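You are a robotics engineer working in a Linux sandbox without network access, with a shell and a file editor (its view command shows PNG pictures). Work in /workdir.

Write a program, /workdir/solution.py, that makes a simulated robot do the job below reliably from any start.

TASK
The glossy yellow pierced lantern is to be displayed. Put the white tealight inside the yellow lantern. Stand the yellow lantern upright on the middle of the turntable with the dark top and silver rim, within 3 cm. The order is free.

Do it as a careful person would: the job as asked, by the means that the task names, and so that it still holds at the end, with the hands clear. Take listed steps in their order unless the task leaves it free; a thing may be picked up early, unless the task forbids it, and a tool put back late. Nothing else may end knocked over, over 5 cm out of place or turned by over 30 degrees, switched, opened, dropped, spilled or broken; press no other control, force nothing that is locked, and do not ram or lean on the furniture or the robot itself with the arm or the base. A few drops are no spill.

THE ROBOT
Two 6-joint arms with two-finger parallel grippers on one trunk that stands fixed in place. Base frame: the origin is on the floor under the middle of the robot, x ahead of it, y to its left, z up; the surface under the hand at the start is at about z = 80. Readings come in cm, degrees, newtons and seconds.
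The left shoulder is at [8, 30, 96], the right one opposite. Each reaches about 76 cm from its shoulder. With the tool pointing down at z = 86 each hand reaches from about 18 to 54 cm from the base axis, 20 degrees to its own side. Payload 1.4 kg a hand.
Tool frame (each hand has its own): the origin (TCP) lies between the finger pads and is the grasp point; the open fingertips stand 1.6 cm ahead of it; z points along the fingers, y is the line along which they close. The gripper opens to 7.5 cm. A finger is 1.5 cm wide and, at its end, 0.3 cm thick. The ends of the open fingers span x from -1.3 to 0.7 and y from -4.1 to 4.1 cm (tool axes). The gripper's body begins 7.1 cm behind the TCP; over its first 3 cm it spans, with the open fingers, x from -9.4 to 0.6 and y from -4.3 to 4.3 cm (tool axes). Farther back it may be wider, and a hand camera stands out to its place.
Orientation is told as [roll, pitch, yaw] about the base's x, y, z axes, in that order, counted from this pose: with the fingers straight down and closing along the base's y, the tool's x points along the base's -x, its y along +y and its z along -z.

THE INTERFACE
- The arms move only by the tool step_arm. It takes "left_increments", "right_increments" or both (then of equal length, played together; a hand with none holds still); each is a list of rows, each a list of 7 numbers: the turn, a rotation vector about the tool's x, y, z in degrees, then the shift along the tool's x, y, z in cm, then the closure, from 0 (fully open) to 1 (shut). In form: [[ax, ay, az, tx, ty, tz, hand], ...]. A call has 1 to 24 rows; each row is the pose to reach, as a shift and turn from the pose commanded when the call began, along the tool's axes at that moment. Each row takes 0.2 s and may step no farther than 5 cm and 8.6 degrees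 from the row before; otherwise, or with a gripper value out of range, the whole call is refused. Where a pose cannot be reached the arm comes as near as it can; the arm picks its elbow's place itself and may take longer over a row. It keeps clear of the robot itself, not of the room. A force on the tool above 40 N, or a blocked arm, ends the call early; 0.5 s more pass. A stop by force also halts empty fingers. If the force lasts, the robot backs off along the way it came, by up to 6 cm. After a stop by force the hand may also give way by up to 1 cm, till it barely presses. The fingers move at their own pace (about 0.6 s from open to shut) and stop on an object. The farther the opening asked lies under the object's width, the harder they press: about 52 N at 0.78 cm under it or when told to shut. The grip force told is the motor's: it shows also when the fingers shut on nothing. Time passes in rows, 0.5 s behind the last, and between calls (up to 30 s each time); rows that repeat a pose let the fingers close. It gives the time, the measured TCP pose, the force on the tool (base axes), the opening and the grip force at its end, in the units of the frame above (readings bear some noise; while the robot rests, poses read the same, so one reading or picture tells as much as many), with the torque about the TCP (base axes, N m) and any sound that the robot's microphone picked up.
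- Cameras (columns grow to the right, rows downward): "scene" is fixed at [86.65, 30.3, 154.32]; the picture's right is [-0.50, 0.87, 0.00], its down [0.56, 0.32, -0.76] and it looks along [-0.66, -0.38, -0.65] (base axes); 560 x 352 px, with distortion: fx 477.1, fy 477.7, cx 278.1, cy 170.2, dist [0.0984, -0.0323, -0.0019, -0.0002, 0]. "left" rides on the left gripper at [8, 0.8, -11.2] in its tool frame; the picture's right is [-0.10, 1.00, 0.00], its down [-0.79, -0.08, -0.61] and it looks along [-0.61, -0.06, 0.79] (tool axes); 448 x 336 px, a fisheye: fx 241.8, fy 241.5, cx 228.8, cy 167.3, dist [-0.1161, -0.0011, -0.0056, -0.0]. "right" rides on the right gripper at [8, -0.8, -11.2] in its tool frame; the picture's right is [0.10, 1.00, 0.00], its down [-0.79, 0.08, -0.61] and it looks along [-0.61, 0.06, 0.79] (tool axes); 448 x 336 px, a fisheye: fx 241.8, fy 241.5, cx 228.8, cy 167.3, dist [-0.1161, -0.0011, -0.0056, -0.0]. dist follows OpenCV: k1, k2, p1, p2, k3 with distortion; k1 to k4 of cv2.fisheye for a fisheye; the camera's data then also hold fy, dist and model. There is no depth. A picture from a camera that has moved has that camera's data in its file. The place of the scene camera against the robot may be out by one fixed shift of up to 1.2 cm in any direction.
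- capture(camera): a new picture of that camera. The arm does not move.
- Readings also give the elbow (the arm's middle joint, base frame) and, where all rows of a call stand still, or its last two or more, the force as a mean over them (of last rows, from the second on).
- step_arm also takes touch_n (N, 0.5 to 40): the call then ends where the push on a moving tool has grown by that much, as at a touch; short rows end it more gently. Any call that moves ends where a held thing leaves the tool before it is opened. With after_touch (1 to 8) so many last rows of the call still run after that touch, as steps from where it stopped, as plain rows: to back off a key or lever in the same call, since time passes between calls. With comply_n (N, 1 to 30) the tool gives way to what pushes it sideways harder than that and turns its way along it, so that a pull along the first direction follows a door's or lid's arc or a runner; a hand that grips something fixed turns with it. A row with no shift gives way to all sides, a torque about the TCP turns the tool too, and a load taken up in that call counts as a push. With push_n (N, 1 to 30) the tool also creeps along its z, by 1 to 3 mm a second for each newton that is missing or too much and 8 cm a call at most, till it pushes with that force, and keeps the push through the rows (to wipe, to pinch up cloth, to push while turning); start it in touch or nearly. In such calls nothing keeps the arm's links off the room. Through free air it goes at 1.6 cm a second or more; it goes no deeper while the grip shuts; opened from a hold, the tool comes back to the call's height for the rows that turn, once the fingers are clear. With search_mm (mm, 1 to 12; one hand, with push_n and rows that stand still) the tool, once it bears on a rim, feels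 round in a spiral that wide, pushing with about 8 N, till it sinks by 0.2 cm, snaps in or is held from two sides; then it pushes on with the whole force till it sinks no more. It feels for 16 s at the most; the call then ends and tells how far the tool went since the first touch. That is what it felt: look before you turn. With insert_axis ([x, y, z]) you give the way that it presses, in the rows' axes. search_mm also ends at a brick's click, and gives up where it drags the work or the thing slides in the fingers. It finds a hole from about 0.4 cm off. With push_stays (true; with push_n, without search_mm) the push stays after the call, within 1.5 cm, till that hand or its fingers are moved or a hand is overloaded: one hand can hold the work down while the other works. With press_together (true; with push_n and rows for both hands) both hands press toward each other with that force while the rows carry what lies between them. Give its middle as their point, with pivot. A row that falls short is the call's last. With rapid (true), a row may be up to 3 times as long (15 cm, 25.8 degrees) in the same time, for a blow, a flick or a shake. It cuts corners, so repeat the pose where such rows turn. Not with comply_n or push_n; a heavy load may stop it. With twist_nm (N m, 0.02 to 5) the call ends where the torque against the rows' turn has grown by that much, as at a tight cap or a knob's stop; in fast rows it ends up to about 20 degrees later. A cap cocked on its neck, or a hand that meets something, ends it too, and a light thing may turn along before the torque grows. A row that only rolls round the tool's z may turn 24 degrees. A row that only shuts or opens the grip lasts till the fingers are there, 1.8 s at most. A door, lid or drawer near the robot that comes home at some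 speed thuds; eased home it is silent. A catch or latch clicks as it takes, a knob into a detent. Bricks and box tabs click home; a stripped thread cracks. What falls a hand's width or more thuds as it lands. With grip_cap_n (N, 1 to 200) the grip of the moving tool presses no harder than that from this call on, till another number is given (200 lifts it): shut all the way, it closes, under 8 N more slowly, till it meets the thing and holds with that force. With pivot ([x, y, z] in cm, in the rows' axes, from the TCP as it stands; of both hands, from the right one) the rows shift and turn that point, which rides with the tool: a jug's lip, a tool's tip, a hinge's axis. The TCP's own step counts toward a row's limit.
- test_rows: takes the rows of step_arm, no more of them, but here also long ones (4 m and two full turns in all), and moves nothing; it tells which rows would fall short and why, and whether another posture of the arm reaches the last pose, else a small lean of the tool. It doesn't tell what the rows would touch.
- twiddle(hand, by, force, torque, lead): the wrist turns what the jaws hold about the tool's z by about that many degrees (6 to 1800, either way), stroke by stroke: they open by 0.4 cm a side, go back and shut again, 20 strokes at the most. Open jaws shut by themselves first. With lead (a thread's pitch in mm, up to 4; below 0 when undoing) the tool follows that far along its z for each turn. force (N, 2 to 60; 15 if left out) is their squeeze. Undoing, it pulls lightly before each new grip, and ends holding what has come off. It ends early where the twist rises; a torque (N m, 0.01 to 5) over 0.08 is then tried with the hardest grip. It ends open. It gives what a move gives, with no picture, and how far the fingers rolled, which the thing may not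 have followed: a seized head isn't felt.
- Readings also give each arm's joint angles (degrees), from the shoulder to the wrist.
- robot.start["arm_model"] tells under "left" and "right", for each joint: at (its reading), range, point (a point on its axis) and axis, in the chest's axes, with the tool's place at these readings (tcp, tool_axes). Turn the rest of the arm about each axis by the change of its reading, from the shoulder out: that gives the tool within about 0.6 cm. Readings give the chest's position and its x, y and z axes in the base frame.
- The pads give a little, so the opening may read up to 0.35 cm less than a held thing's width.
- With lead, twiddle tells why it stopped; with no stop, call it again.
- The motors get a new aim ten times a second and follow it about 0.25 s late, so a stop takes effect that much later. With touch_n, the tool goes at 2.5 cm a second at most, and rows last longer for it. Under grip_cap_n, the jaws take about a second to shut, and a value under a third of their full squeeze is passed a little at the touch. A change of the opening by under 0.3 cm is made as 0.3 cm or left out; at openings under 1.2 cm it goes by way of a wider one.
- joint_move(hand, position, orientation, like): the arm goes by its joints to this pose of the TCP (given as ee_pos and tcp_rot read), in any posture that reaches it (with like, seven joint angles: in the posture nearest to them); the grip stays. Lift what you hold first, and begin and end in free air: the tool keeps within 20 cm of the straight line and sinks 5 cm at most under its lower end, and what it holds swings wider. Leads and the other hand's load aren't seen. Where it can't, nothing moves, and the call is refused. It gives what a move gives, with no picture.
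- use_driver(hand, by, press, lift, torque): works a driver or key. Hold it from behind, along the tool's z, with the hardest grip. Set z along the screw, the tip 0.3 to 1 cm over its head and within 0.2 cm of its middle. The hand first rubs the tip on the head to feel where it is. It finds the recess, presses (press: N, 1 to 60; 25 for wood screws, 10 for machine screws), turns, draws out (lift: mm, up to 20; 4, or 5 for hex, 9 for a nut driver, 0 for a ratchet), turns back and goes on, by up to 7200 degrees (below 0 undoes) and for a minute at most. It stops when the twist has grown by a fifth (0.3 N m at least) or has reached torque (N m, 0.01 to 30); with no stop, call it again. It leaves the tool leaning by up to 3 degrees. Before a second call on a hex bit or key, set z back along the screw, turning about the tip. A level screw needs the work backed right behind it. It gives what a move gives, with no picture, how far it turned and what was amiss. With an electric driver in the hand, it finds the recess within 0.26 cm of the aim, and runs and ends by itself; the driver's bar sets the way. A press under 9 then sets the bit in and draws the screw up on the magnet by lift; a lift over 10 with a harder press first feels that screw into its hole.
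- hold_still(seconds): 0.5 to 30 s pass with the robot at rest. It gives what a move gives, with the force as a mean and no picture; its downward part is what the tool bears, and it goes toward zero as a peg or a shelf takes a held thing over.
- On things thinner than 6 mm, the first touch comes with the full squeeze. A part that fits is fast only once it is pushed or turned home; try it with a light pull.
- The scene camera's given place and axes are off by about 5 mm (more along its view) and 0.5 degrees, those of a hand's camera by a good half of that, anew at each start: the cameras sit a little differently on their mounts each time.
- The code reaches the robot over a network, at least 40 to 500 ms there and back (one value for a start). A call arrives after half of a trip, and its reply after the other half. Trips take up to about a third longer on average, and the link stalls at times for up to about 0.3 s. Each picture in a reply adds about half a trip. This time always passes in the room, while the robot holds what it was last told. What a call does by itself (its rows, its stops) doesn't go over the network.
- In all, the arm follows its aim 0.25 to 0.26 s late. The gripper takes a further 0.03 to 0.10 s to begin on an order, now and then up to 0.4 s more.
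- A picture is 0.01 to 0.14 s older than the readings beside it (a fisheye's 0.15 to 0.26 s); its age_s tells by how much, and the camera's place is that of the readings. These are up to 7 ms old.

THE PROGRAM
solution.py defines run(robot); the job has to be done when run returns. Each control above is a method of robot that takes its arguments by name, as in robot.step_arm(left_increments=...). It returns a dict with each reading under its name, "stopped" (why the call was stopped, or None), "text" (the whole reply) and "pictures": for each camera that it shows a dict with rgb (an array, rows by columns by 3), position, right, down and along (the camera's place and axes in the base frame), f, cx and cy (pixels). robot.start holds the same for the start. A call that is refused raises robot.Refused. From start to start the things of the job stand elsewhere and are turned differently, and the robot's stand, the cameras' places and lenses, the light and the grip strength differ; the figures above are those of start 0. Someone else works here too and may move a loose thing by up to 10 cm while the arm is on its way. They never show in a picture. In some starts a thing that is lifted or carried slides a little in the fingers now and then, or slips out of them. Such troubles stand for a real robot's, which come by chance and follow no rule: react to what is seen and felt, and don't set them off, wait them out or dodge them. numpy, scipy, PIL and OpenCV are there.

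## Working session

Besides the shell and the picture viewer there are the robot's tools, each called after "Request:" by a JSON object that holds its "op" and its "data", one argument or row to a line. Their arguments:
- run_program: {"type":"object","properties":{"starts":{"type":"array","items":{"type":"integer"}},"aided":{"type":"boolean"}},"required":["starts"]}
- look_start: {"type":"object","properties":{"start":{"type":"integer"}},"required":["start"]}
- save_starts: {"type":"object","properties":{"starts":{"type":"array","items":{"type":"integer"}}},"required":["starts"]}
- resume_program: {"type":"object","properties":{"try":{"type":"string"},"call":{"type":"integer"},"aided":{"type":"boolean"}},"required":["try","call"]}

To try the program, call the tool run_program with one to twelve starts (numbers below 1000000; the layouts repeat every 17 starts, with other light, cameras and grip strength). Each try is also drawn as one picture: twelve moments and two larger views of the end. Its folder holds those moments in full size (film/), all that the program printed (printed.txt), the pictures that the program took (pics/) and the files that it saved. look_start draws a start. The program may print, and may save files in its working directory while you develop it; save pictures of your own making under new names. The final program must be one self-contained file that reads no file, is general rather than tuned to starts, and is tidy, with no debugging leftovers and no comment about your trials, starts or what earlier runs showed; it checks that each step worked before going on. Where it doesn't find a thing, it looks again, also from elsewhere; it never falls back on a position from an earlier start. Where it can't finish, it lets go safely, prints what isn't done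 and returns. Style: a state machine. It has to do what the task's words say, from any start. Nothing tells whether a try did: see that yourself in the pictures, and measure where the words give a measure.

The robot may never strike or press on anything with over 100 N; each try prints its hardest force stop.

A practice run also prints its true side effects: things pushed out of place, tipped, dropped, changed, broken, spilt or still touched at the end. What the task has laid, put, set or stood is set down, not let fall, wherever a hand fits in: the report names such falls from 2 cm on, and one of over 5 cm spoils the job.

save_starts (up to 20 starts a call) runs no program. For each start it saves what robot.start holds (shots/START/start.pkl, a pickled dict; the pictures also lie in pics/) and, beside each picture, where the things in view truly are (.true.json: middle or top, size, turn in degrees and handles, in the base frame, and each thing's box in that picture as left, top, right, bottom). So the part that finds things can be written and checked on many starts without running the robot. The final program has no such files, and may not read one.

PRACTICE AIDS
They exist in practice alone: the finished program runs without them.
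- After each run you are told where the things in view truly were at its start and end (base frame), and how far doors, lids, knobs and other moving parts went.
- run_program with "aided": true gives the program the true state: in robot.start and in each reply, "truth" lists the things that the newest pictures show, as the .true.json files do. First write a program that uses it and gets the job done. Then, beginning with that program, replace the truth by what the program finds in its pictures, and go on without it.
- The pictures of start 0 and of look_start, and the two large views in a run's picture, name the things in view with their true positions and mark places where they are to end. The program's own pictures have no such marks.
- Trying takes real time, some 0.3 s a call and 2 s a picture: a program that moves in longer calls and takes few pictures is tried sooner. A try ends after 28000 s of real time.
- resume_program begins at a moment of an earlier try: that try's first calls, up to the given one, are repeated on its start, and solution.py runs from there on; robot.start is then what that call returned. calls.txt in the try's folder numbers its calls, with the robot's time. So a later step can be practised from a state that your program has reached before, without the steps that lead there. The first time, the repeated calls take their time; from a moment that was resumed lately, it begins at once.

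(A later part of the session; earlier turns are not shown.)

Request:
{"op": "run_program", "data": {
  "starts": [2,4,5,7,10,12,11,13,14,16],
  "aided": true
}}

```text
start 2: the program ran to its end; ended at 244 s after 166 calls; force stops 0; side effects: none; picture: runs/010_start2/film.png
truly, at the start (base frame, cm): tealight middle [37.3, -31.8, 80.8], turned 168.0 degrees; pierced lantern middle [47.8, -19.4, 84.5], turned 37.0 degrees; top of the turntable top [52.0, 10.0, 92.5], turned -90.0 degrees; turntable platter middle [52.0, 10.0, 91.9], turned to -0.0 degrees (shut 0.0, open 90.0); turntable base middle [52.0, 10.0, 85.1], turned -90.0 degrees; rolling pin middle [63.5, -24.0, 82.8], turned -90.0 degrees; wooden rib middle [68.0, 32.3, 80.3], turned -20.0 degrees; bisque test tile middle [62.0, -52.0, 80.4], turned -90.0 degrees; large ball of soft clay middle [70.0, 16.0, 83.4]; cut-out clay disc middle [73.0, -23.0, 80.9], turned -90.0 degrees; stirring stick middle [40.0, -66.0, 80.2], turned -92.0 degrees; cut-out clay disc middle [75.0, -25.0, 80.9], turned -90.0 degrees; scrap dish middle [75.0, -23.0, 81.8], turned -90.0 degrees; cordless drill middle [70.8, 49.9, 89.3], turned 10.0 degrees; clay board middle [70.5, 10.0, 80.6], turned -88.0 degrees; cut-out clay disc middle [75.0, -21.0, 80.9], turned -90.0 degrees
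truly, at the end (base frame, cm): tealight middle [50.9, 9.0, 93.9], turned -118.0 degrees; pierced lantern middle [52.4, 10.0, 97.0], turned 99.0 degrees; top of the turntable top [52.0, 10.0, 92.5], turned -88.0 degrees; turntable platter middle [52.0, 10.0, 91.9], turned to 1.7 degrees (shut 0.0, open 90.0); turntable base middle [52.0, 10.0, 85.1], turned -90.0 degrees; rolling pin middle [63.5, -24.0, 82.8], turned -90.0 degrees; wooden rib middle [68.0, 32.3, 80.3], turned -20.0 degrees
truly, parts that move: turntable platter turns from 0 (shut) to 90 (open) degrees: -0 at the start, -0 to 1.7 on the way, 1.7 at the end; drill direction selector slides from -4 (shut) to 4 (open) mm: 4 at the start, 4 to 4 on the way, 4 at the end; drill trigger slides from 0 (shut) to 8 (open) mm: -0 at the start, -0 to -0 on the way, -0 at the end; drill clutch ring turns from 0 (shut) to 320 (open) degrees: 320.4 at the start, 320.4 to 320.4 on the way, 320.4 at the end
The lantern has slid in the fingers; taking it anew.
The lantern has slid in the fingers; taking it anew.

start 4: the program ran to its end; ended at 89 s after 67 calls; force stops 0; side effects: none; picture: runs/010_start4/film.png
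truly, at the start (base frame, cm): tealight middle [56.3, -15.7, 80.8], turned 67.0 degrees; pierced lantern middle [45.2, -9.3, 84.5], turned -126.0 degrees; top of the turntable top [52.0, 15.0, 92.5], turned -90.0 degrees; turntable platter middle [52.0, 15.0, 91.9], turned to -0.0 degrees (shut 0.0, open 90.0); rolling pin middle [63.5, -19.0, 82.8], turned -90.0 degrees; turntable base middle [52.0, 15.0, 85.1], turned -90.0 degrees; bisque test tile middle [62.0, -47.0, 80.4], turned -90.0 degrees; stirring stick middle [40.0, -61.0, 80.2], turned -92.0 degrees; liner brush middle [48.3, -61.0, 80.5], turned -89.0 degrees; mop brush middle [45.0, -61.0, 80.5], turned -92.0 degrees; bisque test tile middle [62.0, -57.0, 80.4], turned -90.0 degrees; round brush middle [51.6, -61.0, 80.5], turned -86.0 degrees; pierced leather-hard cup middle [77.0, -35.0, 84.5], turned -50.0 degrees; scrap dish middle [75.0, -18.0, 81.8], turned -90.0 degrees; wooden rib middle [68.0, 37.3, 80.3], turned -20.0 degrees; large ball of soft clay middle [70.0, 21.0, 83.4]
truly, at the end (base frame, cm): tealight middle [52.6, 15.3, 93.9], turned 53.0 degrees; pierced lantern middle [52.2, 14.4, 97.0], turned -111.0 degrees; top of the turntable top [52.0, 15.0, 92.5], turned -91.0 degrees; turntable platter middle [52.0, 15.0, 91.9], turned to -0.8 degrees (shut 0.0, open 90.0); turntable base middle [52.0, 15.0, 85.1], turned -90.0 degrees; rolling pin middle [63.5, -19.0, 82.8], turned -90.0 degrees; stirring stick middle [40.0, -61.0, 80.2], turned -92.0 degrees; bisque test tile middle [62.0, -47.0, 80.4], turned -90.0 degrees; mop brush middle [45.0, -61.0, 80.5], turned -92.0 degrees; wooden rib middle [68.0, 37.3, 80.3], turned -20.0 degrees; large ball of soft clay middle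 [70.0, 21.0, 83.4]; liner brush middle [48.3, -61.0, 80.5], turned -89.0 degrees
truly, parts that move: turntable platter turns from 0 (shut) to 90 (open) degrees: -0 at the start, -0.8 to -0 on the way, -0.8 at the end

start 5: the program ran to its end; ended at 177 s after 134 calls; force stops 0; side effects: none; picture: runs/010_start5/film.png
truly, at the start (base frame, cm): tealight middle [53.9, -20.6, 80.8], turned 91.0 degrees; pierced lantern middle [45.1, -3.3, 84.5], turned -19.0 degrees; top of the turntable top [57.0, 15.0, 92.5], turned -90.0 degrees; turntable platter middle [57.0, 15.0, 91.9], turned to -0.0 degrees (shut 0.0, open 90.0); turntable base middle [57.0, 15.0, 85.1], turned -90.0 degrees; rolling pin middle [68.5, -19.0, 82.8], turned -90.0 degrees; stirring stick middle [45.0, -61.0, 80.2], turned -92.0 degrees; bisque test tile middle [67.0, -47.0, 80.4], turned -90.0 degrees; mop brush middle [50.0, -61.0, 80.5], turned -92.0 degrees; liner brush middle [53.3, -61.0, 80.5], turned -89.0 degrees; round brush middle [56.6, -61.0, 80.5], turned -86.0 degrees; bisque test tile middle [67.0, -57.0, 80.4], turned -90.0 degrees; scrap dish middle [80.0, -18.0, 81.8], turned -90.0 degrees; pierced leather-hard cup middle [82.0, -35.0, 84.5], turned -50.0 degrees; wooden rib middle [73.0, 37.3, 80.3], turned -20.0 degrees
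truly, at the end (base frame, cm): tealight middle [57.2, 15.1, 93.9], turned 148.0 degrees; pierced lantern middle [57.4, 14.7, 97.0], turned 6.0 degrees; top of the turntable top [57.0, 15.0, 92.5], turned -121.0 degrees; turntable platter middle [57.0, 15.0, 91.9], turned to -30.7 degrees (shut 0.0, open 90.0); turntable base middle [57.0, 15.0, 85.1], turned -90.0 degrees; stirring stick middle [45.0, -61.0, 80.2], turned -92.0 degrees
truly, parts that move: turntable platter turns from 0 (shut) to 90 (open) degrees: -0 at the start, -30.8 to -0 on the way, -30.7 at the end

start 7: the program ran to its end; ended at 92 s after 73 calls; force stops 0; side effects: none; picture: runs/010_start7/film.png
truly, at the start (base frame, cm): tealight middle [40.8, -19.2, 80.8], turned 86.0 degrees; pierced lantern middle [44.9, -7.0, 84.5], turned -148.0 degrees; top of the turntable top [52.0, 15.0, 92.5], turned -90.0 degrees; turntable platter middle [52.0, 15.0, 91.9], turned to -0.0 degrees (shut 0.0, open 90.0); turntable base middle [52.0, 15.0, 85.1], turned -90.0 degrees; rolling pin middle [63.5, -19.0, 82.8], turned -90.0 degrees; bisque test tile middle [62.0, -47.0, 80.4], turned -90.0 degrees; stirring stick middle [40.0, -61.0, 80.2], turned -92.0 degrees; liner brush middle [48.3, -61.0, 80.5], turned -89.0 degrees; mop brush middle [45.0, -61.0, 80.5], turned -92.0 degrees; bisque test tile middle [62.0, -57.0, 80.4], turned -90.0 degrees; round brush middle [51.6, -61.0, 80.5], turned -86.0 degrees; cut-out clay disc middle [73.0, -18.0, 80.9], turned -90.0 degrees; cut-out clay disc middle [75.0, -20.0, 80.9], turned -90.0 degrees; pierced leather-hard cup middle [77.0, -35.0, 84.5], turned -50.0 degrees; scrap dish middle [75.0, -18.0, 81.8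], turned -90.0 degrees
truly, at the end (base frame, cm): tealight middle [51.7, 14.9, 93.9], turned 126.0 degrees; pierced lantern middle [52.0, 14.2, 97.0], turned -135.0 degrees; top of the turntable top [52.0, 15.0, 92.5], turned -91.0 degrees; turntable platter middle [52.0, 15.0, 91.9], turned to -1.3 degrees (shut 0.0, open 90.0); turntable base middle [52.0, 15.0, 85.1], turned -90.0 degrees; rolling pin middle [63.5, -19.0, 82.8], turned -90.0 degrees; stirring stick middle [40.0, -61.0, 80.2], turned -92.0 degrees; bisque test tile middle [62.0, -47.0, 80.4], turned -90.0 degrees; mop brush middle [45.0, -61.0, 80.5], turned -92.0 degrees; liner brush middle [48.3, -61.0, 80.5], turned -89.0 degrees
truly, parts that move: turntable platter turns from 0 (shut) to 90 (open) degrees: -0 at the start, -1.3 to -0 on the way, -1.3 at the end
The tealight is not where it was; looking for it.

start 10: the program ran to its end; ended at 138 s after 97 calls; force stops 0; side effects: none; picture: runs/010_start10/film.png
truly, at the start (base frame, cm): tealight middle [53.2, -26.3, 80.8], turned 117.0 degrees; pierced lantern middle [44.8, -8.1, 84.5], turned -65.0 degrees; top of the turntable top [52.0, 10.0, 92.5], turned -90.0 degrees; turntable platter middle [52.0, 10.0, 91.9], turned to -0.0 degrees (shut 0.0, open 90.0); turntable base middle [52.0, 10.0, 85.1], turned -90.0 degrees; rolling pin middle [63.5, -24.0, 82.8], turned -90.0 degrees; wooden rib middle [68.0, 32.3, 80.3], turned -20.0 degrees; bisque test tile middle [62.0, -52.0, 80.4], turned -90.0 degrees; large ball of soft clay middle [70.0, 16.0, 83.4]; cut-out clay disc middle [73.0, -23.0, 80.9], turned -90.0 degrees; cut-out clay disc middle [75.0, -25.0, 80.9], turned -90.0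 degrees; scrap dish middle [75.0, -23.0, 81.8], turned -90.0 degrees; stirring stick middle [40.0, -66.0, 80.2], turned -92.0 degrees; cut-out clay disc middle [75.0, -21.0, 80.9], turned -90.0 degrees; cordless drill middle [70.8, 49.9, 89.3], turned 10.0 degrees; clay board middle [70.5, 10.0, 80.6], turned -88.0 degrees
truly, at the end (base frame, cm): tealight middle [53.0, 11.3, 93.9], turned 165.0 degrees; pierced lantern middle [52.5, 10.6, 97.0], turned -24.0 degrees; top of the turntable top [52.0, 10.0, 92.5], turned -87.0 degrees; turntable platter middle [52.0, 10.0, 91.9], turned to 3.2 degrees (shut 0.0, open 90.0); turntable base middle [52.0, 10.0, 85.1], turned -90.0 degrees; rolling pin middle [63.5, -24.0, 82.8], turned -90.0 degrees; wooden rib middle [68.0, 32.3, 80.3], turned -20.0 degrees; stirring stick middle [40.0, -66.0, 80.2], turned -92.0 degrees
truly, parts that move: turntable platter turns from 0 (shut) to 90 (open) degrees: -0 at the start, -0 to 3.2 on the way, 3.2 at the end; drill trigger slides from 0 (shut) to 8 (open) mm: -0 at the start, -0 to -0 on the way, -0 at the end; drill clutch ring turns from 0 (shut) to 320 (open) degrees: 320.4 at the start, 320.4 to 320.4 on the way, 320.4 at the end

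start 12: the program ran to its end; ended at 142 s after 83 calls; force stops 0; side effects: none; picture: runs/010_start12/film.png
truly, at the start (base frame, cm): tealight middle [54.7, -15.9, 80.8], turned 118.0 degrees; pierced lantern middle [51.5, 1.9, 84.5], turned -65.0 degrees; top of the turntable top [57.0, 20.0, 92.5], turned -90.0 degrees; stirring stick middle [45.0, -56.0, 80.2], turned -92.0 degrees; turntable platter middle [57.0, 20.0, 91.9], turned to -0.0 degrees (shut 0.0, open 90.0); turntable base middle [57.0, 20.0, 85.1], turned -90.0 degrees; bisque test tile middle [67.0, -42.0, 80.4], turned -90.0 degrees; mop brush middle [50.0, -56.0, 80.5], turned -92.0 degrees; liner brush middle [53.3, -56.0, 80.5], turned -89.0 degrees; rolling pin middle [68.5, -14.0, 82.8], turned -90.0 degrees; round brush middle [56.6, -56.0, 80.5], turned -86.0 degrees; bisque test tile middle [67.0, -52.0, 80.4], turned -90.0 degrees; cut-out clay disc middle [78.0, -13.0, 80.9], turned -90.0 degrees; pierced leather-hard cup middle [82.0, -30.0, 84.5], turned -50.0 degrees; scrap dish middle [80.0, -13.0, 81.8], turned -90.0 degrees; wooden rib middle [73.0, 42.3, 80.3], turned -20.0 degrees
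truly, at the end (base frame, cm): tealight middle [58.6, 19.1, 93.9], turned 143.0 degrees; pierced lantern middle [58.6, 19.3, 97.0], turned -25.0 degrees; top of the turntable top [57.0, 20.0, 92.5], turned -86.0 degrees; turntable platter middle [57.0, 20.0, 91.9], turned to 4.3 degrees (shut 0.0, open 90.0); turntable base middle [57.0, 20.0, 85.1], turned -90.0 degrees; stirring stick middle [45.0, -56.0, 80.2], turned -92.0 degrees; mop brush middle [50.0, -56.0, 80.5], turned -92.0 degrees; liner brush middle [53.3, -56.0, 80.5], turned -89.0 degrees
truly, parts that move: turntable platter turns from 0 (shut) to 90 (open) degrees: -0 at the start, -0 to 4.3 on the way, 4.3 at the end; drill trigger slides from 0 (shut) to 8 (open) mm: -0 at the start, -0 to -0 on the way, -0 at the end; drill clutch ring turns from 0 (shut) to 320 (open) degrees: 320.4 at the start, 320.4 to 320.4 on the way, 320.4 at the end; drill direction selector slides from -4 (shut) to 4 (open) mm: 4 at the start, 4 to 4 on the way, 4 at the end
The lantern is not where it was; looking for it.

start 11: the program ran to its end; ended at 193 s after 118 calls; force stops 0; side effects: lantern tipped; lantern was dropped, not set down; pierced lantern was let fall 9 cm into its place; picture: runs/010_start11/film.png
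truly, at the start (base frame, cm): tealight middle [37.4, -18.9, 80.8], turned -31.0 degrees; pierced lantern middle [39.6, -5.4, 84.5], turned 102.0 degrees; top of the turntable top [52.0, 20.0, 92.5], turned -90.0 degrees; turntable platter middle [52.0, 20.0, 91.9], turned to -0.0 degrees (shut 0.0, open 90.0); turntable base middle [52.0, 20.0, 85.1], turned -90.0 degrees; bisque test tile middle [62.0, -42.0, 80.4], turned -90.0 degrees; stirring stick middle [40.0, -56.0, 80.2], turned -92.0 degrees; liner brush middle [48.3, -56.0, 80.5], turned -89.0 degrees; mop brush middle [45.0, -56.0, 80.5], turned -92.0 degrees; rolling pin middle [63.5, -14.0, 82.8], turned -90.0 degrees; round brush middle [51.6, -56.0, 80.5], turned -86.0 degrees; bisque test tile middle [62.0, -52.0, 80.4], turned -90.0 degrees; pierced leather-hard cup middle [77.0, -30.0, 84.5], turned -50.0 degrees; large ball of soft clay middle [70.0, 26.0, 83.4]; wooden rib middle [68.0, 42.3, 80.3], turned -20.0 degrees; clay board middle [70.5, 20.0, 80.6], turned -88.0 degrees
truly, at the end (base frame, cm): pierced lantern middle [45.8, 3.3, 85.5], turned 145.0 degrees; top of the turntable top [52.0, 20.0, 92.5], turned -90.0 degrees; turntable platter middle [52.0, 20.0, 91.9], turned to 0.0 degrees (shut 0.0, open 90.0); turntable base middle [52.0, 20.0, 85.1], turned -90.0 degrees; stirring stick middle [40.0, -56.0, 80.2], turned -92.0 degrees; mop brush middle [45.0, -56.0, 80.5], turned -92.0 degrees; bisque test tile middle [62.0, -42.0, 80.4], turned -90.0 degrees; liner brush middle [48.3, -56.0, 80.5], turned -89.0 degrees; rolling pin middle [63.5, -14.0, 82.8], turned -90.0 degrees; round brush middle [51.6, -56.0, 80.5], turned -86.0 degrees; bisque test tile middle [62.0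, -52.0, 80.4], turned -90.0 degrees
truly, parts that move: turntable platter turns from 0 (shut) to 90 (open) degrees: -0 at the start, -0 to -0 on the way, 0 at the end
The lantern has slid in the fingers; taking it anew.
LIFT_LANTERN: what the hand held has slipped out
Not done: the tealight is not in the lantern; the lantern is not on the turntable's middle (could not find the tealight).

start 13: the program ran to its end; ended at 150 s after 95 calls; force stops 0; side effects: none; picture: runs/010_start13/film.png
truly, at the start (base frame, cm): tealight middle [43.2, -37.4, 80.8], turned -101.0 degrees; pierced lantern middle [46.2, -15.3, 84.5], turned -96.0 degrees; top of the turntable top [57.0, 10.0, 92.5], turned -90.0 degrees; turntable platter middle [57.0, 10.0, 91.9], turned to -0.0 degrees (shut 0.0, open 90.0); turntable base middle [57.0, 10.0, 85.1], turned -90.0 degrees; rolling pin middle [68.5, -24.0, 82.8], turned -90.0 degrees; wooden rib middle [73.0, 32.3, 80.3], turned -20.0 degrees; bisque test tile middle [67.0, -52.0, 80.4], turned -90.0 degrees; stirring stick middle [45.0, -66.0, 80.2], turned -92.0 degrees; large ball of soft clay middle [75.0, 16.0, 83.4]; cut-out clay disc middle [78.0, -23.0, 80.9], turned -90.0 degrees; mop brush middle [50.0, -66.0, 80.5], turned -92.0 degrees; liner brush middle [53.3, -66.0, 80.5], turned -89.0 degrees; cordless drill middle [75.8, 49.9, 89.3], turned 10.0 degrees; scrap dish middle [80.0, -23.0, 81.8], turned -90.0 degrees; clay board middle [75.5, 10.0, 80.6], turned -88.0 degrees
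truly, at the end (base frame, cm): tealight middle [57.3, 9.9, 93.9], turned -107.0 degrees; pierced lantern middle [57.0, 8.2, 97.0], turned -116.0 degrees; top of the turntable top [57.0, 10.0, 92.5], turned -91.0 degrees; turntable platter middle [57.0, 10.0, 91.9], turned to -1.2 degrees (shut 0.0, open 90.0); turntable base middle [57.0, 10.0, 85.1], turned -90.0 degrees; rolling pin middle [68.5, -24.0, 82.8], turned -90.0 degrees
truly, parts that move: turntable platter turns from 0 (shut) to 90 (open) degrees: -0 at the start, -1.2 to -0 on the way, -1.2 at the end; drill direction selector slides from -4 (shut) to 4 (open) mm: 4 at the start, 4 to 4 on the way, 4 at the end; drill trigger slides from 0 (shut) to 8 (open) mm: -0 at the start, -0 to -0 on the way, -0 at the end

start 14: the program ran to its end; ended at 150 s after 109 calls; force stops 0; side effects: none; picture: runs/010_start14/film.png
truly, at the start (base frame, cm): tealight middle [47.2, -27.2, 80.8], turned -24.0 degrees; pierced lantern middle [48.4, -3.2, 84.5], turned -169.0 degrees; top of the turntable top [57.0, 15.0, 92.5], turned -90.0 degrees; turntable platter middle [57.0, 15.0, 91.9], turned to -0.0 degrees (shut 0.0, open 90.0); rolling pin middle [68.5, -19.0, 82.8], turned -90.0 degrees; turntable base middle [57.0, 15.0, 85.1], turned -90.0 degrees; stirring stick middle [45.0, -61.0, 80.2], turned -92.0 degrees; bisque test tile middle [67.0, -47.0, 80.4], turned -90.0 degrees; mop brush middle [50.0, -61.0, 80.5], turned -92.0 degrees; liner brush middle [53.3, -61.0, 80.5], turned -89.0 degrees; round brush middle [56.6, -61.0, 80.5], turned -86.0 degrees; bisque test tile middle [67.0, -57.0, 80.4], turned -90.0 degrees; cut-out clay disc middle [78.0,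 -18.0, 80.9], turned -90.0 degrees; scrap dish middle [80.0, -18.0, 81.8], turned -90.0 degrees; pierced leather-hard cup middle [82.0, -35.0, 84.5], turned -50.0 degrees; wooden rib middle [73.0, 37.3, 80.3], turned -20.0 degrees
truly, at the end (base frame, cm): tealight middle [57.9, 16.2, 93.9], turned 9.0 degrees; pierced lantern middle [57.7, 15.2, 97.0], turned -150.0 degrees; top of the turntable top [57.0, 15.0, 92.5], turned -90.0 degrees; turntable platter middle [57.0, 15.0, 91.9], turned to -0.1 degrees (shut 0.0, open 90.0); turntable base middle [57.0, 15.0, 85.1], turned -90.0 degrees; stirring stick middle [45.0, -61.0, 80.2], turned -92.0 degrees; rolling pin middle [68.5, -19.0, 82.8], turned -90.0 degrees
truly, parts that move: turntable platter turns from 0 (shut) to 90 (open) degrees: -0 at the start, -0.1 to 0.1 on the way, -0.1 at the end
The lantern is not where it was; looking for it.

start 16: the program ran to its end; ended at 128 s after 96 calls; force stops 0; side effects: none; picture: runs/010_start16/film.png
truly, at the start (base frame, cm): tealight middle [40.2, -40.3, 80.8], turned 10.0 degrees; pierced lantern middle [44.2, -10.6, 84.5], turned 80.0 degrees; top of the turntable top [47.0, 10.0, 92.5], turned -90.0 degrees; stirring stick middle [35.0, -66.0, 80.2], turned -92.0 degrees; mop brush middle [40.0, -66.0, 80.5], turned -92.0 degrees; liner brush middle [43.3, -66.0, 80.5], turned -89.0 degrees; round brush middle [46.6, -66.0, 80.5], turned -86.0 degrees; turntable platter middle [47.0, 10.0, 91.9], turned to -0.0 degrees (shut 0.0, open 90.0); turntable base middle [47.0, 10.0, 85.1], turned -90.0 degrees; bisque test tile middle [57.0, -62.0, 80.4], turned -90.0 degrees; bisque test tile middle [57.0, -52.0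, 80.4], turned -90.0 degrees; large ball of soft clay middle [65.0, 16.0, 83.4]; water spray bottle trigger middle [53.0, -85.1, 98.0], turned to -0.0 degrees (shut 0.0, open 20.0); cordless drill middle [65.8, 49.9, 89.3], turned 10.0 degrees; clay board middle [65.5, 10.0, 80.6], turned -88.0 degrees; water spray bottle middle [54.0, -88.0, 91.2], turned -70.0 degrees
truly, at the end (base frame, cm): tealight middle [47.6, 9.4, 93.9], turned 81.0 degrees; pierced lantern middle [47.6, 9.1, 97.0], turned 108.0 degrees; top of the turntable top [47.0, 10.0, 92.5], turned -83.0 degrees; turntable platter middle [47.0, 10.0, 91.9], turned to 7.1 degrees (shut 0.0, open 90.0); turntable base middle [47.0, 10.0, 85.1], turned -90.0 degrees; rolling pin middle [58.5, -24.0, 82.8], turned -90.0 degrees; wooden rib middle [63.0, 32.3, 80.3], turned -20.0 degrees; bisque test tile middle [57.0, -52.0, 80.4], turned -90.0 degrees; cordless drill middle [65.8, 49.9, 89.3], turned 10.0 degrees; cut-out clay disc middle [68.0, -23.0, 80.9], turned -90.0 degrees
truly, parts that move: turntable platter turns from 0 (shut) to 90 (open) degrees: -0 at the start, -0 to 7.1 on the way, 7.1 at the end; water spray bottle trigger turns from 0 (shut) to 20 (open) degrees: -0 at the start, -0 to -0 on the way, -0 at the end
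```

```bash
cd /workdir; python3 summ.py 010; awk '/== TAKE_LANTERN/{f=1} f' runs/010_start11/dev.txt | grep -v "^     miss" | cut -c1-235 | head -120
```

```text
010_start2 SU [r20 4.5] TAT PUT CHT pale13/28 SU [r20 5.3] TAL 0.58 SHL 0.18 0.13 SU [l45 2.9] TAL 0.94 LIL 0.64 1.91 PUB 1.24 MOVED-tea3.8@93 MOVED-lan1.2@93 SU [l45 2.9] TAL 0.34 LIL 0.91 1.03 PUB 0.02 SU [l45 2.9] TAL 1.13 LIL 0.02 0.49 PUL 1.22 CHL
010_start4 SU [r32 2.5] TAT PUT CHT pale12/28 SU [l45 2.9] TAL 0.11 LIL 1.00 0.01 PUL 0.06 CHL
010_start5 SU [r20 3.1] TAT PUT CHT pale12/22 SU [r20 3.2] TAL 0.76 SHL 0.01 0.06 SU [l45 2.4] TAL 0.85 LIL 0.06 0.01 PUL 0.06 CHL SU [l50 3.0] TAL 0.93 LIL 0.04 0.02 PUL 0.02 CHL
010_start7 SU [r20 3.0] TAT MOVED-tea5.7@9 SU MOVED-tea4.2@11 [r20 3.2] TAT PUT CHT pale12/28 SU [l45 2.4] TAL 0.35 LIL 0.01 0.05 PUL 0.86 CHL
010_start10 SU [r20 3.3] TAL 0.47 SHL 0.02 0.08 SU [r20 3.7] TAT PUT CHT pale13/28 SU [l45 2.9] TAL 0.14 LIL 0.20 0.18 PUL 0.08 CHL
010_start11 SU [r20 3.3] TAT PUT CHT pale13/28 SU [l30 3.3] TAL 0.41 LIL 1.75 PUB 0.04 SU [l30 3.1] TAL 0.57 LIL 0.05 !!'what the hand held has slipped out') RE SU pale10/22 pale7/22 GIU RE
010_start12 SU [r40 3.2] TAL MOVED-lan9.8@10 SU [r28 2.7] TAT PUT CHT pale11/22 SU [l50 2.1] TAL 1.12 LIL 0.13 0.11 PUL 0.26 CHL
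010_start13 SU [r20 5.3] TAT PUT CHT pale12/28 SU [r20 4.3] TAL 0.83 SHL 0.05 0.02 SU [l50 2.2] TAL 0.88 LIL 0.07 0.03 PUL 1.31 CHL
010_start14 SU [r20 3.1] TAL MOVED-lan2.4@8 MOVED-lan6.0@10 SU [r24 3.9] TAT PUT CHT pale13/22 SU [r20 3.9] TAL 0.59 SHL 0.06 0.02 SU [l50 2.2] TAL 0.68 LIL 0.05 0.01 PUL 0.26 CHL
010_start16 SU [r20 3.4] TAL 0.67 SHL 0.81 0.44 SU [r20 3.7] TAT PUT CHT pale13/27 SU [l40 3.4] TAL 0.24 LIL 0.04 0.02 PUL 0.04 CHL
== TAKE_LANTERN
35 l 3 [0.   0.   0.   0.39]  -> [31.86, 29.89, 105.74] [0.1, -21.7, -4.7] F [0.1, 0.0, -1.1] w 4.58 0.1   t 60.9 tea[40.6, -5.0, 81.4]/0 lan[39.6, -5.4, 84.5]/0
36 l 16 [ -7.46 -31.11  16.09   0.39]  -> [42.32, -2.13, 94.7] [7.4, -28.5, -51.6] F [4.4, -3.8, 3.4] w 4.58 0.1   t 65.0 tea[40.6, -5.0, 81.4]/0 lan[39.6, -5.4, 84.5]/0
37 l 1 [ 1.28 -0.4   1.15  0.39]  -> [41.82, -1.72, 92.82] [7.3, -26.9, -52.0] F [1.8, -1.4, 2.8] w 4.58 0.1   t 66.2 tea[40.6, -5.0, 81.4]/0 lan[39.6, -5.4, 84.5]/0
38 capture left log 38 tea[40.6, -5.0, 81.4]/0 lan[39.6, -5.4, 84.5]/0
     saw lantern [38.5  -5.52 79.89] 0.91/0.96; err [ 0.7  -0.66  0.    0.01  0.63 -1.34  5.37 -0.05 -0.01  0.09  0.25 -0.12 -0.06]
39 l 2 [-0.96  0.75  1.8   0.39]  -> [43.35, -2.68, 91.88] [9.2, -29.4, -55.6] F [-0.9, 1.3, 1.8] w 4.58 0.1   t 68.2 tea[40.6, -5.0, 81.4]/0 lan[39.6, -5.4, 84.5]/0
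40 capture left log 40 tea[40.6, -5.0, 81.4]/0 lan[39.6, -5.4, 84.5]/0
     saw lantern [38.62 -5.6  79.89] 0.87/0.96; err [ 0.85 -0.76  0.    0.15  0.43 -1.18  5.46 -0.17 -0.17  0.12  0.28 -0.2  -0.09]
41 l 2 [1.05 0.3  1.79 0.39]  -> [43.65, -2.24, 89.67] [8.2, -28.5, -55.3] F [-4.8, 3.5, 0.6] w 4.58 0.0   t 70.3 tea[40.6, -5.0, 81.4]/0 lan[39.6, -5.4, 84.5]/0
42 capture left log 42 tea[40.6, -5.0, 81.4]/0 lan[39.6, -5.4, 84.5]/0
     saw lantern [38.73 -5.69 79.88] 0.79/0.91; err [ 0.85 -0.8   0.    0.32  0.06 -1.25  5.2  -0.2  -0.3   0.18  0.37 -0.19 -0.09]
43 l 10 [ 1.78 -0.45  3.75  0.39]  -> [44.02, -2.43, 85.68] [8.2, -28.5, -55.0] F [1.4, -1.4, 1.9] w 4.58 0.0   t 73.9 tea[40.6, -5.0, 81.4]/0 lan[39.6, -5.4, 84.5]/0
44 l 4 [ 0.62 -0.22  0.77  0.39]  -> [43.75, -2.44, 84.67] [8.2, -28.5, -55.0] F [2.5, -2.0, 2.0] w 4.58 0.1   t 75.7 tea[40.6, -5.0, 81.4]/0 lan[39.6, -5.4, 84.5]/0
45 l 5 [0. 0. 0. 1.] {'grip_cap_n': 60.0} -> [43.84, -2.29, 84.58] [8.3, -28.4, -54.7] F [-2.4, 2.0, 1.7] w 1.05 55.2   t 78.0 tea[40.2, -4.9, 81.5]/1 lan[39.4, -5.3, 84.5]/1
46 capture left log 46 tea[40.2, -4.9, 81.5]/1 lan[39.4, -5.3, 84.5]/1
     saw err [ 0.85 -0.8   0.    0.32  0.06 -1.25  5.2  -0.15 -0.22  0.13  0.27 -0.14 -0.07]
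== in_hand slid 0.41 [ 2.81 -5.    4.05] mid [38.81 -6.06 84.16] w 1.05 T [50.99 20.39 80.14]
== LIFT_LANTERN
47 l 4 [-1.95  0.77 -4.26  1.  ]  -> [43.2, -1.45, 87.22] [7.6, -25.3, -54.4] F [-0.6, -0.1, -4.0] w 0.73 55.4   t 80.5 tea[38.8, -5.8, 82.8]/7 lan[38.7, -5.3, 85.8]/7
48 capture left log 48 tea[38.8, -5.8, 82.8]/7 lan[38.7, -5.3, 85.8]/7
     saw err [ 0.85 -0.8   0.    0.32  0.06 -1.25  5.2  -0.12 -0.17  0.1   0.21 -0.11 -0.05]
== in_hand slid 1.75 [ 2.87 -5.75  5.63] mid [38.15 -6.11 85.38] w 0.73 T [50.99 20.39 80.14]
== PUT_BACK
49 capture left log 49 tea[38.8, -5.8, 82.8]/7 lan[38.7, -5.3, 85.8]/7
     saw err [ 0.85 -0.8   0.    0.32  0.06 -1.25  5.2  -0.11 -0.15  0.09  0.19 -0.1  -0.05]
== in_hand slid 0.04 [ 2.87 -5.74  5.59] mid [38.16 -6.1  85.42] w 0.73 T [50.99 20.39 80.14]
50 l 2 [-0.12  0.74 -0.39  1.  ]  -> [43.73, -0.9, 87.71] [8.7, -28.2, -54.8] F [4.3, -4.6, -1.0] w 0.66 54.7   t 83.3 tea[39.7, -5.4, 82.8]/7 lan[39.4, -4.9, 85.8]/7
51 l 4 [ 0.37 -0.19  0.69  1.  ]  -> [43.63, -0.86, 87.08] [8.8, -28.5, -54.8] F [0.0, 0.0, -1.3] w 0.66 54.8   t 85.0 tea[39.6, -5.3, 82.2]/7 lan[39.3, -4.8, 85.1]/7
52 l 4 [ 0.3  -0.14  0.74  1.  ]  -> [43.78, -0.99, 86.89] [8.7, -29.4, -54.9] F [1.9, -1.5, 0.3] w 0.66 55.5   t 86.8 tea[39.8, -5.5, 82.0]/8 lan[39.5, -5.0, 85.0]/8
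53 l 1 [-0.29  0.08 -0.52  1.  ]  -> [43.69, -0.9, 86.89] [8.6, -29.1, -54.8] F [-0.5, 0.5, -3.4] w 0.66 55.2   t 87.9 tea[39.7, -5.4, 81.9]/8 lan[39.4, -4.9, 84.9]/8
54 l 3 [0.   0.   0.   0.57]  -> [43.87, -1.15, 87.2] [8.6, -29.6, -54.8] F [-0.4, 0.2, -1.8] w 3.25 0.1   t 89.7 tea[39.7, -5.3, 81.4]/0 lan[39.3, -5.3, 84.5]/0
55 l 9 [-2.59  0.68 -4.52  0.57]  -> [44.04, -1.25, 92.46] [8.7, -30.3, -54.9] F [-1.1, 0.2, -1.4] w 3.25 0.1   t 92.4 tea[39.7, -5.3, 81.4]/0 lan[39.3, -5.3, 84.5]/0
== SURVEY
56 l 16 [ 22.42  13.36 -26.54   0.57]  -> [32.39, 31.54, 105.44] [2.3, -21.0, -9.2] F [-0.8, -1.3, -2.2] w 3.25 0.0   t 96.5 tea[39.7, -5.3, 81.4]/0 lan[39.3, -5.3, 84.5]/0
57 capture scene log 57 tea[39.7, -5.3, 81.4]/0 lan[39.3, -5.3, 84.5]/0
     saw turntable [51.   20.37 80.11] 0.74/1.00; lantern [38.52 -5.53 79.93] 0.97/1.00; err [ 0.44  0.33  0.01 -0.22  1.   -0.92]
58 capture right log 58 tea[39.7, -5.3, 81.4]/0 lan[39.3, -5.3, 84.5]/0
     saw turntable [50.92 20.4  80.07] 0.91/0.97; lantern [38.42 -5.43 79.95] 1.00/1.00; err [-0.94  0.38  0.    0.42  2.33 -2.23 -5.69 -0.89 -0.42 -0.04 -0.06 -0.17 -0.15]
59 capture left log 59 tea[39.7, -5.3, 81.4]/0 lan[39.3, -5.3, 84.5]/0
     saw lantern [38.47 -5.5  79.94] 0.97/1.00; err [ 0.75 -0.79  0.    0.25  0.07 -1.4   5.36  0.2  -0.4  -0.19 -0.05  0.01 -0.1 ]
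== CHOOSE
== plan TAKE_LANTERN left tilt 30 take -48 put 2 room 3.1 side 1 [50.99 20.33 92.57]
== TAKE_LANTERN
60 l 3 [0.   0.   0.   0.39]  -> [32.4, 31.53, 105.47] [2.4, -21.1, -9.5] F [0.7, -0.7, -2.0] w 4.55 0.1   t 100.6 tea[39.7, -5.3, 81.4]/0 lan[39.3, -5.3, 84.5]/0
61 l 16 [-11.12 -32.3   14.85   0.39]  -> [43.29, -2.18, 95.68] [9.4, -29.3, -55.0] F [-0.8, -0.3, 1.7] w 4.55 0.1   t 104.7 tea[39.7, -5.3, 81.4]/0 lan[39.3, -5.3, 84.5]/0
62 l 1 [ 0.92 -0.2   1.38  0.39]  -> [43.23, -2.05, 94.01] [9.4, -27.9, -55.6] F [1.6, -0.8, 1.9] w 4.55 0.1   t 105.8 tea[39.7, -5.3, 81.4]/0 lan[39.3, -5.3, 84.5]/0
63 capture left log 63 tea[39.7, -5.3, 81.4]/0 lan[39.3, -5.3, 84.5]/0
     saw lantern [38.54 -5.56 79.94] 0.94/1.00; err [ 0.73 -0.8   0.    0.33 -0.04 -1.42  5.31 -0.08 -0.1   0.08  0.15 -0.01 -0.03]
64 l 3 [ 0.88 -0.34  2.12  0.39]  -> [43.16, -2.42, 91.74] [8.6, -28.5, -55.4] F [0.9, -0.8, 3.3] w 4.55 0.1   t 108.1 tea[39.7, -5.3, 81.4]/0 lan[39.3, -5.3, 84.5]/0
65 capture left log 65 tea[39.7, -5.3, 81.4]/0 lan[39.3, -5.3, 84.5]/0
     saw lantern [38.6  -5.61 79.94] 0.89/0.94; err [ 0.72 -0.84  0.    0.46 -0.27 -1.46  5.17 -0.18 -0.2   0.17  0.27 -0.01 -0.03]
66 l 2 [0.78 0.05 1.63 0.39]  -> [43.39, -2.46, 89.86] [8.5, -28.2, -54.9] F [-3.5, 3.4, -0.1] w 4.55 0.2   t 110.1 tea[39.7, -5.3, 81.4]/0 lan[39.3, -5.3, 84.5]/0
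67 capture left log 67 tea[39.7, -5.3, 81.4]/0 lan[39.3, -5.3, 84.5]/0
     saw lantern [38.66 -5.65 79.94] 0.84/0.92; err [ 0.76 -0.86  0.    0.56 -0.49 -1.49  5.09 -0.21 -0.31  0.2   0.33 -0.13 -0.05]
68 l 10 [ 2.03 -0.27  3.75  0.39]  -> [43.6, -2.28, 85.69] [8.3, -28.1, -54.4] F [0.8, -0.7, 2.9] w 4.55 0.0   t 113.8 tea[39.7, -5.3, 81.4]/0 lan[39.3, -5.3, 84.5]/0
69 l 3 [ 0.44 -0.1   0.78  0.39]  -> [43.69, -2.3, 84.75] [8.3, -28.1, -54.3] F [-0.6, 1.0, 2.1] w 4.55 0.0   t 115.3 tea[39.7, -5.3, 81.4]/0 lan[39.3, -5.3, 84.5]/0
70 l 5 [0. 0. 0. 1.] {'grip_cap_n': 60.0} -> [43.7, -2.27, 84.73] [8.4, -28.0, -54.4] F [-0.3, -0.7, 2.2] w 0.98 55.2   t 117.7 tea[39.6, -5.5, 81.5]/1 lan[39.2, -5.4, 84.5]/1
71 capture left log 71 tea[39.6, -5.5, 81.5]/1 lan[39.2, -5.4, 84.5]/1
     saw err [ 0.76 -0.86  0.    0.56 -0.49 -1.49  5.09 -0.15 -0.23  0.15  0.24 -0.09 -0.03]
== in_hand slid 0.57 [ 2.82 -5.    4.19] mid [38.88 -6.14 84.15] w 0.98 T [51.19 20.18 80.08]
== LIFT_LANTERN
72 l 4 [-1.8   0.76 -4.42  1.  ]  -> [42.81, -1.15, 87.02] [7.7, -24.7, -54.2] F [0.0, -0.7, -4.5] w 0.98 55.1   t 120.1 tea[38.5, -4.3, 83.7]/4 lan[38.3, -4.3, 86.7]/4
73 capture left log 73 tea[38.6, -4.3, 83.7]/4 lan[38.3, -4.3, 86.7]/4
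     saw err [ 0.76 -0.86  0.    0.56 -0.49 -1.49  5.09 -0.12 -0.18  0.11  0.19 -0.07 -0.03]
== in_hand slid 0.05 [ 2.82 -5.02  4.24] mid [38.   -5.   86.45] w 0.98 T [51.19 20.18 80.08]
74 l 10 [ -4.19   6.84 -12.58   1.  ]  -> [45.77, 2.75, 100.2] [8.8, -29.4, -54.4] F [1.0, 0.3, 0.9] w 0.0 40.7 stopped in row 9 (left hand): the held thing left the tool; the commanded pose is now the measured one ['heard: thud'] t 12
== EXC Mishap('what the hand held has slipped out')
== RECOVER
75 r 3 [0.  0.  0.  0.7]  -> [33.89, -29.85, 106.75] [0.4, -25.8, -0.3] F [0.5, 0.5, 0.8] w 2.24 0.0   t 125.6 tea[47.1, 5.6, 82.4]/50 lan[45.8, 3.3, 85.5]/69
76 l 3 [0.   0.   0.   0.73]  -> [45.76, 2.74, 100.2] [8.8, -29.4, -54.5] F [-0.5, -0.7, 0.2] w 1.99 0.0   t 127.4 tea[47.1, 5.6, 82.4]/50 lan[45.8, 3.3, 85.5]/69
== SURVEY
77 l 13 [ 24.64   8.55 -19.01   0.73]  -> [32.27, 31.45, 105.58] [3.4, -20.8, -9.5] F [2.5, -0.3, 1.1] w 1.99 0.1   t 130.9 tea[47.1, 5.6, 82.4]/50 lan[45.8, 3.3, 85.5]/69
78 capture scene log 78 tea[47.1, 5.6, 82.4]/50 lan[45.8, 3.3, 85.5]/69
     saw turntable [51.2  20.2  80.07] 0.77/1.00; err [ 0.48  0.45  0.12 -0.52  1.15 -1.03]
79 capture right log 79 tea[47.1, 5.6, 82.4]/50 lan[45.8, 3.3, 85.5]/69
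     saw turntable [51.1  20.16 80.02] 0.88/0.97; lantern [45.73  4.17 80.06] 0.76/1.00; err [-1.28  0.49  0.    0.36  2.26 -2.29 -5.95 -0.93 -0.34 -0.11 -0.12 -0.11 -0.12]
80 capture left log 80 lan[45.8, 3.3, 85.5]/69
     saw err [ 0.84 -0.9   0.    0.61 -0.45 -1.47  5.12 -0.01 -0.02  0.01  0.02 -0.01 -0.  ]
81 l 13 [-13.36 -24.68  11.36   0.73]  -> [44.85, 5.27, 98.66] [2.9, -18.8, -37.2] F [-8.5, 6.3, -4.7] w 1.99 0.1   t 137.3 lan[45.8, 3.3, 85.5]/69
82 capture left log 82 tea[47.1, 5.6, 82.4]/50 lan[45.8, 3.3, 85.5]/69
     saw err [ 0.84 -0.9   0.    0.61 -0.45 -1.47  5.12 -0.   -0.    0.    0.   -0.   -0.  ]
== pale [ 9.97 21.94]
83 r 7 [-3.25 14.6  -0.34  0.7 ]  -> [36.59, -15.33, 108.73] [0.1, -28.9, 14.4] F [-4.7, -2.6, -5.5] w 2.24 0.1   t 140.6 tea[47.1, 5.6, 82.4]/50 lan[45.8, 3.3, 85.5]/69
84 capture right log 84 tea[47.1, 5.6, 82.4]/50 lan[45.8, 3.3, 85.5]/69
     saw turntable [51.33 20.29 80.04] 0.76/1.00; lantern [45.46  3.67 80.17] 0.66/1.00; err [-1.41  0.61  0.    0.35  2.2  -2.43 -6.05 -0.44 -0.06 -0.32  0.17 -0.12  0.1 ]
85 capture scene log 85 tea[47.1, 5.6, 82.4]/50 lan[45.8, 3.3, 85.5]/69
     saw turntable [51.33 20.3  80.04] 0.81/1.00; err [ 0.53  0.45  0.18 -0.45  1.29 -1.21]
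86 r 8 [ -0.25 -17.12   4.43   0.7 ]  -> [43.17, -31.2, 104.96] [0.5, -23.7, -10.8] F [-2.4, 0.8, -2.4] w 2.24 0.0   t 144.9 tea[47.1, 5.6, 82.4]/50 lan[45.8, 3.3, 85.5]/69
87 capture right log 87 tea[47.1, 5.6, 82.4]/50 lan[45.8, 3.3, 85.5]/69
     saw lantern [45.27  3.58 80.21] 0.59/0.63; err [-1.29  0.45  0.    0.51  2.21 -2.41 -5.73 -0.35 -0.2   0.27 -0.05  0.09 -0.  ]
88 capture scene log 88 tea[47.1, 5.6, 82.4]/50 lan[45.8, 3.3, 85.5]/69
     saw turntable [51.26 20.3  80.02] 0.78/1.00; err [ 0.56  0.52  0.22 -0.52  1.29 -1.15]
89 r 8 [  8.77 -14.6   -3.74   0.7 ]  -> [31.36, -43.93, 104.71] [-0.2, -22.6, -24.8] F [2.7, -0.7, 1.7] w 2.24 0.1   t 149.2 tea[47.1, 5.6, 82.4]/50 lan[45.8, 3.3, 85.5]/69
90 capture right log 90 tea[47.1, 5.6, 82.4]/50 lan[45.8, 3.3, 85.5]/69
     saw err [-1.29  0.45  0.    0.52  2.21 -2.41 -5.73 -0.13 -0.08  0.1  -0.02  0.04  0.  ]
91 capture scene log 91 tea[47.1, 5.6, 82.4]/50 lan[45.8, 3.3, 85.5]/69
     saw turntable [51.26 20.3  80.01] 0.81/1.00; err [ 0.58  0.52  0.22 -0.51  1.32 -1.17]
92 r 9 [14.77 13.98  0.5   0.7 ]  -> [24.9, -25.46, 98.52] [-1.3, -15.3, 5.6] F [1.8, -0.9, 2.5] w 2.24 0.0   t 153.7 tea[47.1, 5.6, 82.4]/50 lan[45.8, 3.3, 85.5]/69
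93 capture right log 93 tea[47.1, 5.6, 82.4]/50 lan[45.8, 3.3, 85.5]/69
     saw lantern [45.2   3.51 80.24] 0.53/0.69; err [-1.3   0.44  0.    0.56  2.22 -2.41 -5.72 -0.03  0.12  0.06 -0.04  0.05  0.04]
94 capture scene log 94 tea[47.1, 5.6, 82.4]/50 lan[45.8, 3.3, 85.5]/69
     saw turntable [51.23 20.28 80.  ] 0.82/1.00; err [ 0.61  0.52  0.22 -0.53  1.33 -1.14]
95 r 11 [-24.45   5.79  -4.15   0.7 ]  -> [46.68, -17.54, 108.85] [1.2, -34.2, 18.8] F [-6.6, -2.3, -6.2] w 2.24 0.1   t 158.6 tea[47.1, 5.6, 82.4]/50 lan[45.8, 3.3, 85.5]/69
96 capture right log 96 tea[47.1, 5.6, 82.4]/50 lan[45.8, 3.3, 85.5]/69
     saw turntable [51.1  20.24 79.96] 0.72/1.00; lantern [45.14  3.63 80.25] 0.71/1.00; err [-1.15  0.32  0.    0.66  2.22 -2.42 -5.63 -0.38 -0.13  0.03 -0.06  0.08 -0.09]
97 capture scene log 97 tea[47.1, 5.6, 82.4]/50 lan[45.8, 3.3, 85.5]/69
     saw turntable [51.1  20.24 79.96] 0.78/1.00; err [ 0.62  0.57  0.24 -0.62  1.3  -1.  ]
98 r 8 [15.05 -6.8  -7.78  0.7 ]  -> [33.61, -29.46, 106.78] [-0.1, -24.9, 1.0] F [3.7, 1.7, 3.3] w 2.24 0.0   t 162.9 tea[47.1, 5.6, 82.4]/50 lan[45.8, 3.3, 85.5]/69
99 l 2 [-0.01 -0.43  0.47  0.73]  -> [44.81, 4.76, 97.89] [3.1, -19.0, -38.2] F [-5.5, 4.6, -2.9] w 1.99 0.2   t 164.5 tea[47.1, 5.6, 82.4]/50 lan[45.8, 3.3, 85.5]/69
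100 capture left log 100 tea[47.1, 5.6, 82.4]/50 lan[45.8, 3.3, 85.5]/69
     saw err [ 0.92 -0.98  0.    0.76 -0.36 -1.4   5.22 -0.   -0.    0.    0.   -0.   -0.  ]
== pale [ 6.59 21.69]
101 l 8 [ 10.23   5.66 -13.57   0.73]  -> [37.12, 16.97, 107.73] [3.6, -25.4, -25.6] F [2.7, -2.0, 2.9] w 1.99 0.0   t 167.8 tea[47.1, 5.6, 82.4]/50 lan[45.8, 3.3, 85.5]/69
102 capture left log 102 tea[47.1, 5.6, 82.4]/50 lan[45.8, 3.3, 85.5]/69
     saw lantern [45.1   3.51 80.27] 0.47/1.00; err [ 0.94 -0.94  0.    0.71 -0.62 -1.34  5.16 -0.3  -0.77 -0.13 -0.2   0.17 -0.04]
103 capture scene log 103 tea[47.1, 5.6, 82.4]/50 lan[45.8, 3.3, 85.5]/69
     saw turntable [51.12 20.17 79.94] 0.79/1.00; err [ 0.63  0.55  0.23 -0.66  1.34 -1.01]
104 l 8 [ 4.18 16.47  3.51  0.73]  -> [41.37, 33.4, 103.89] [3.3, -18.0, 0.4] F [-7.2, -2.0, -5.3] w 1.99 0.0   t 172.2 tea[47.1, 5.6, 82.4]/50 lan[45.8, 3.3, 85.5]/69
105 capture left log 105 tea[47.1, 5.6, 82.4]/50 lan[45.8, 3.3, 85.5]/69
```

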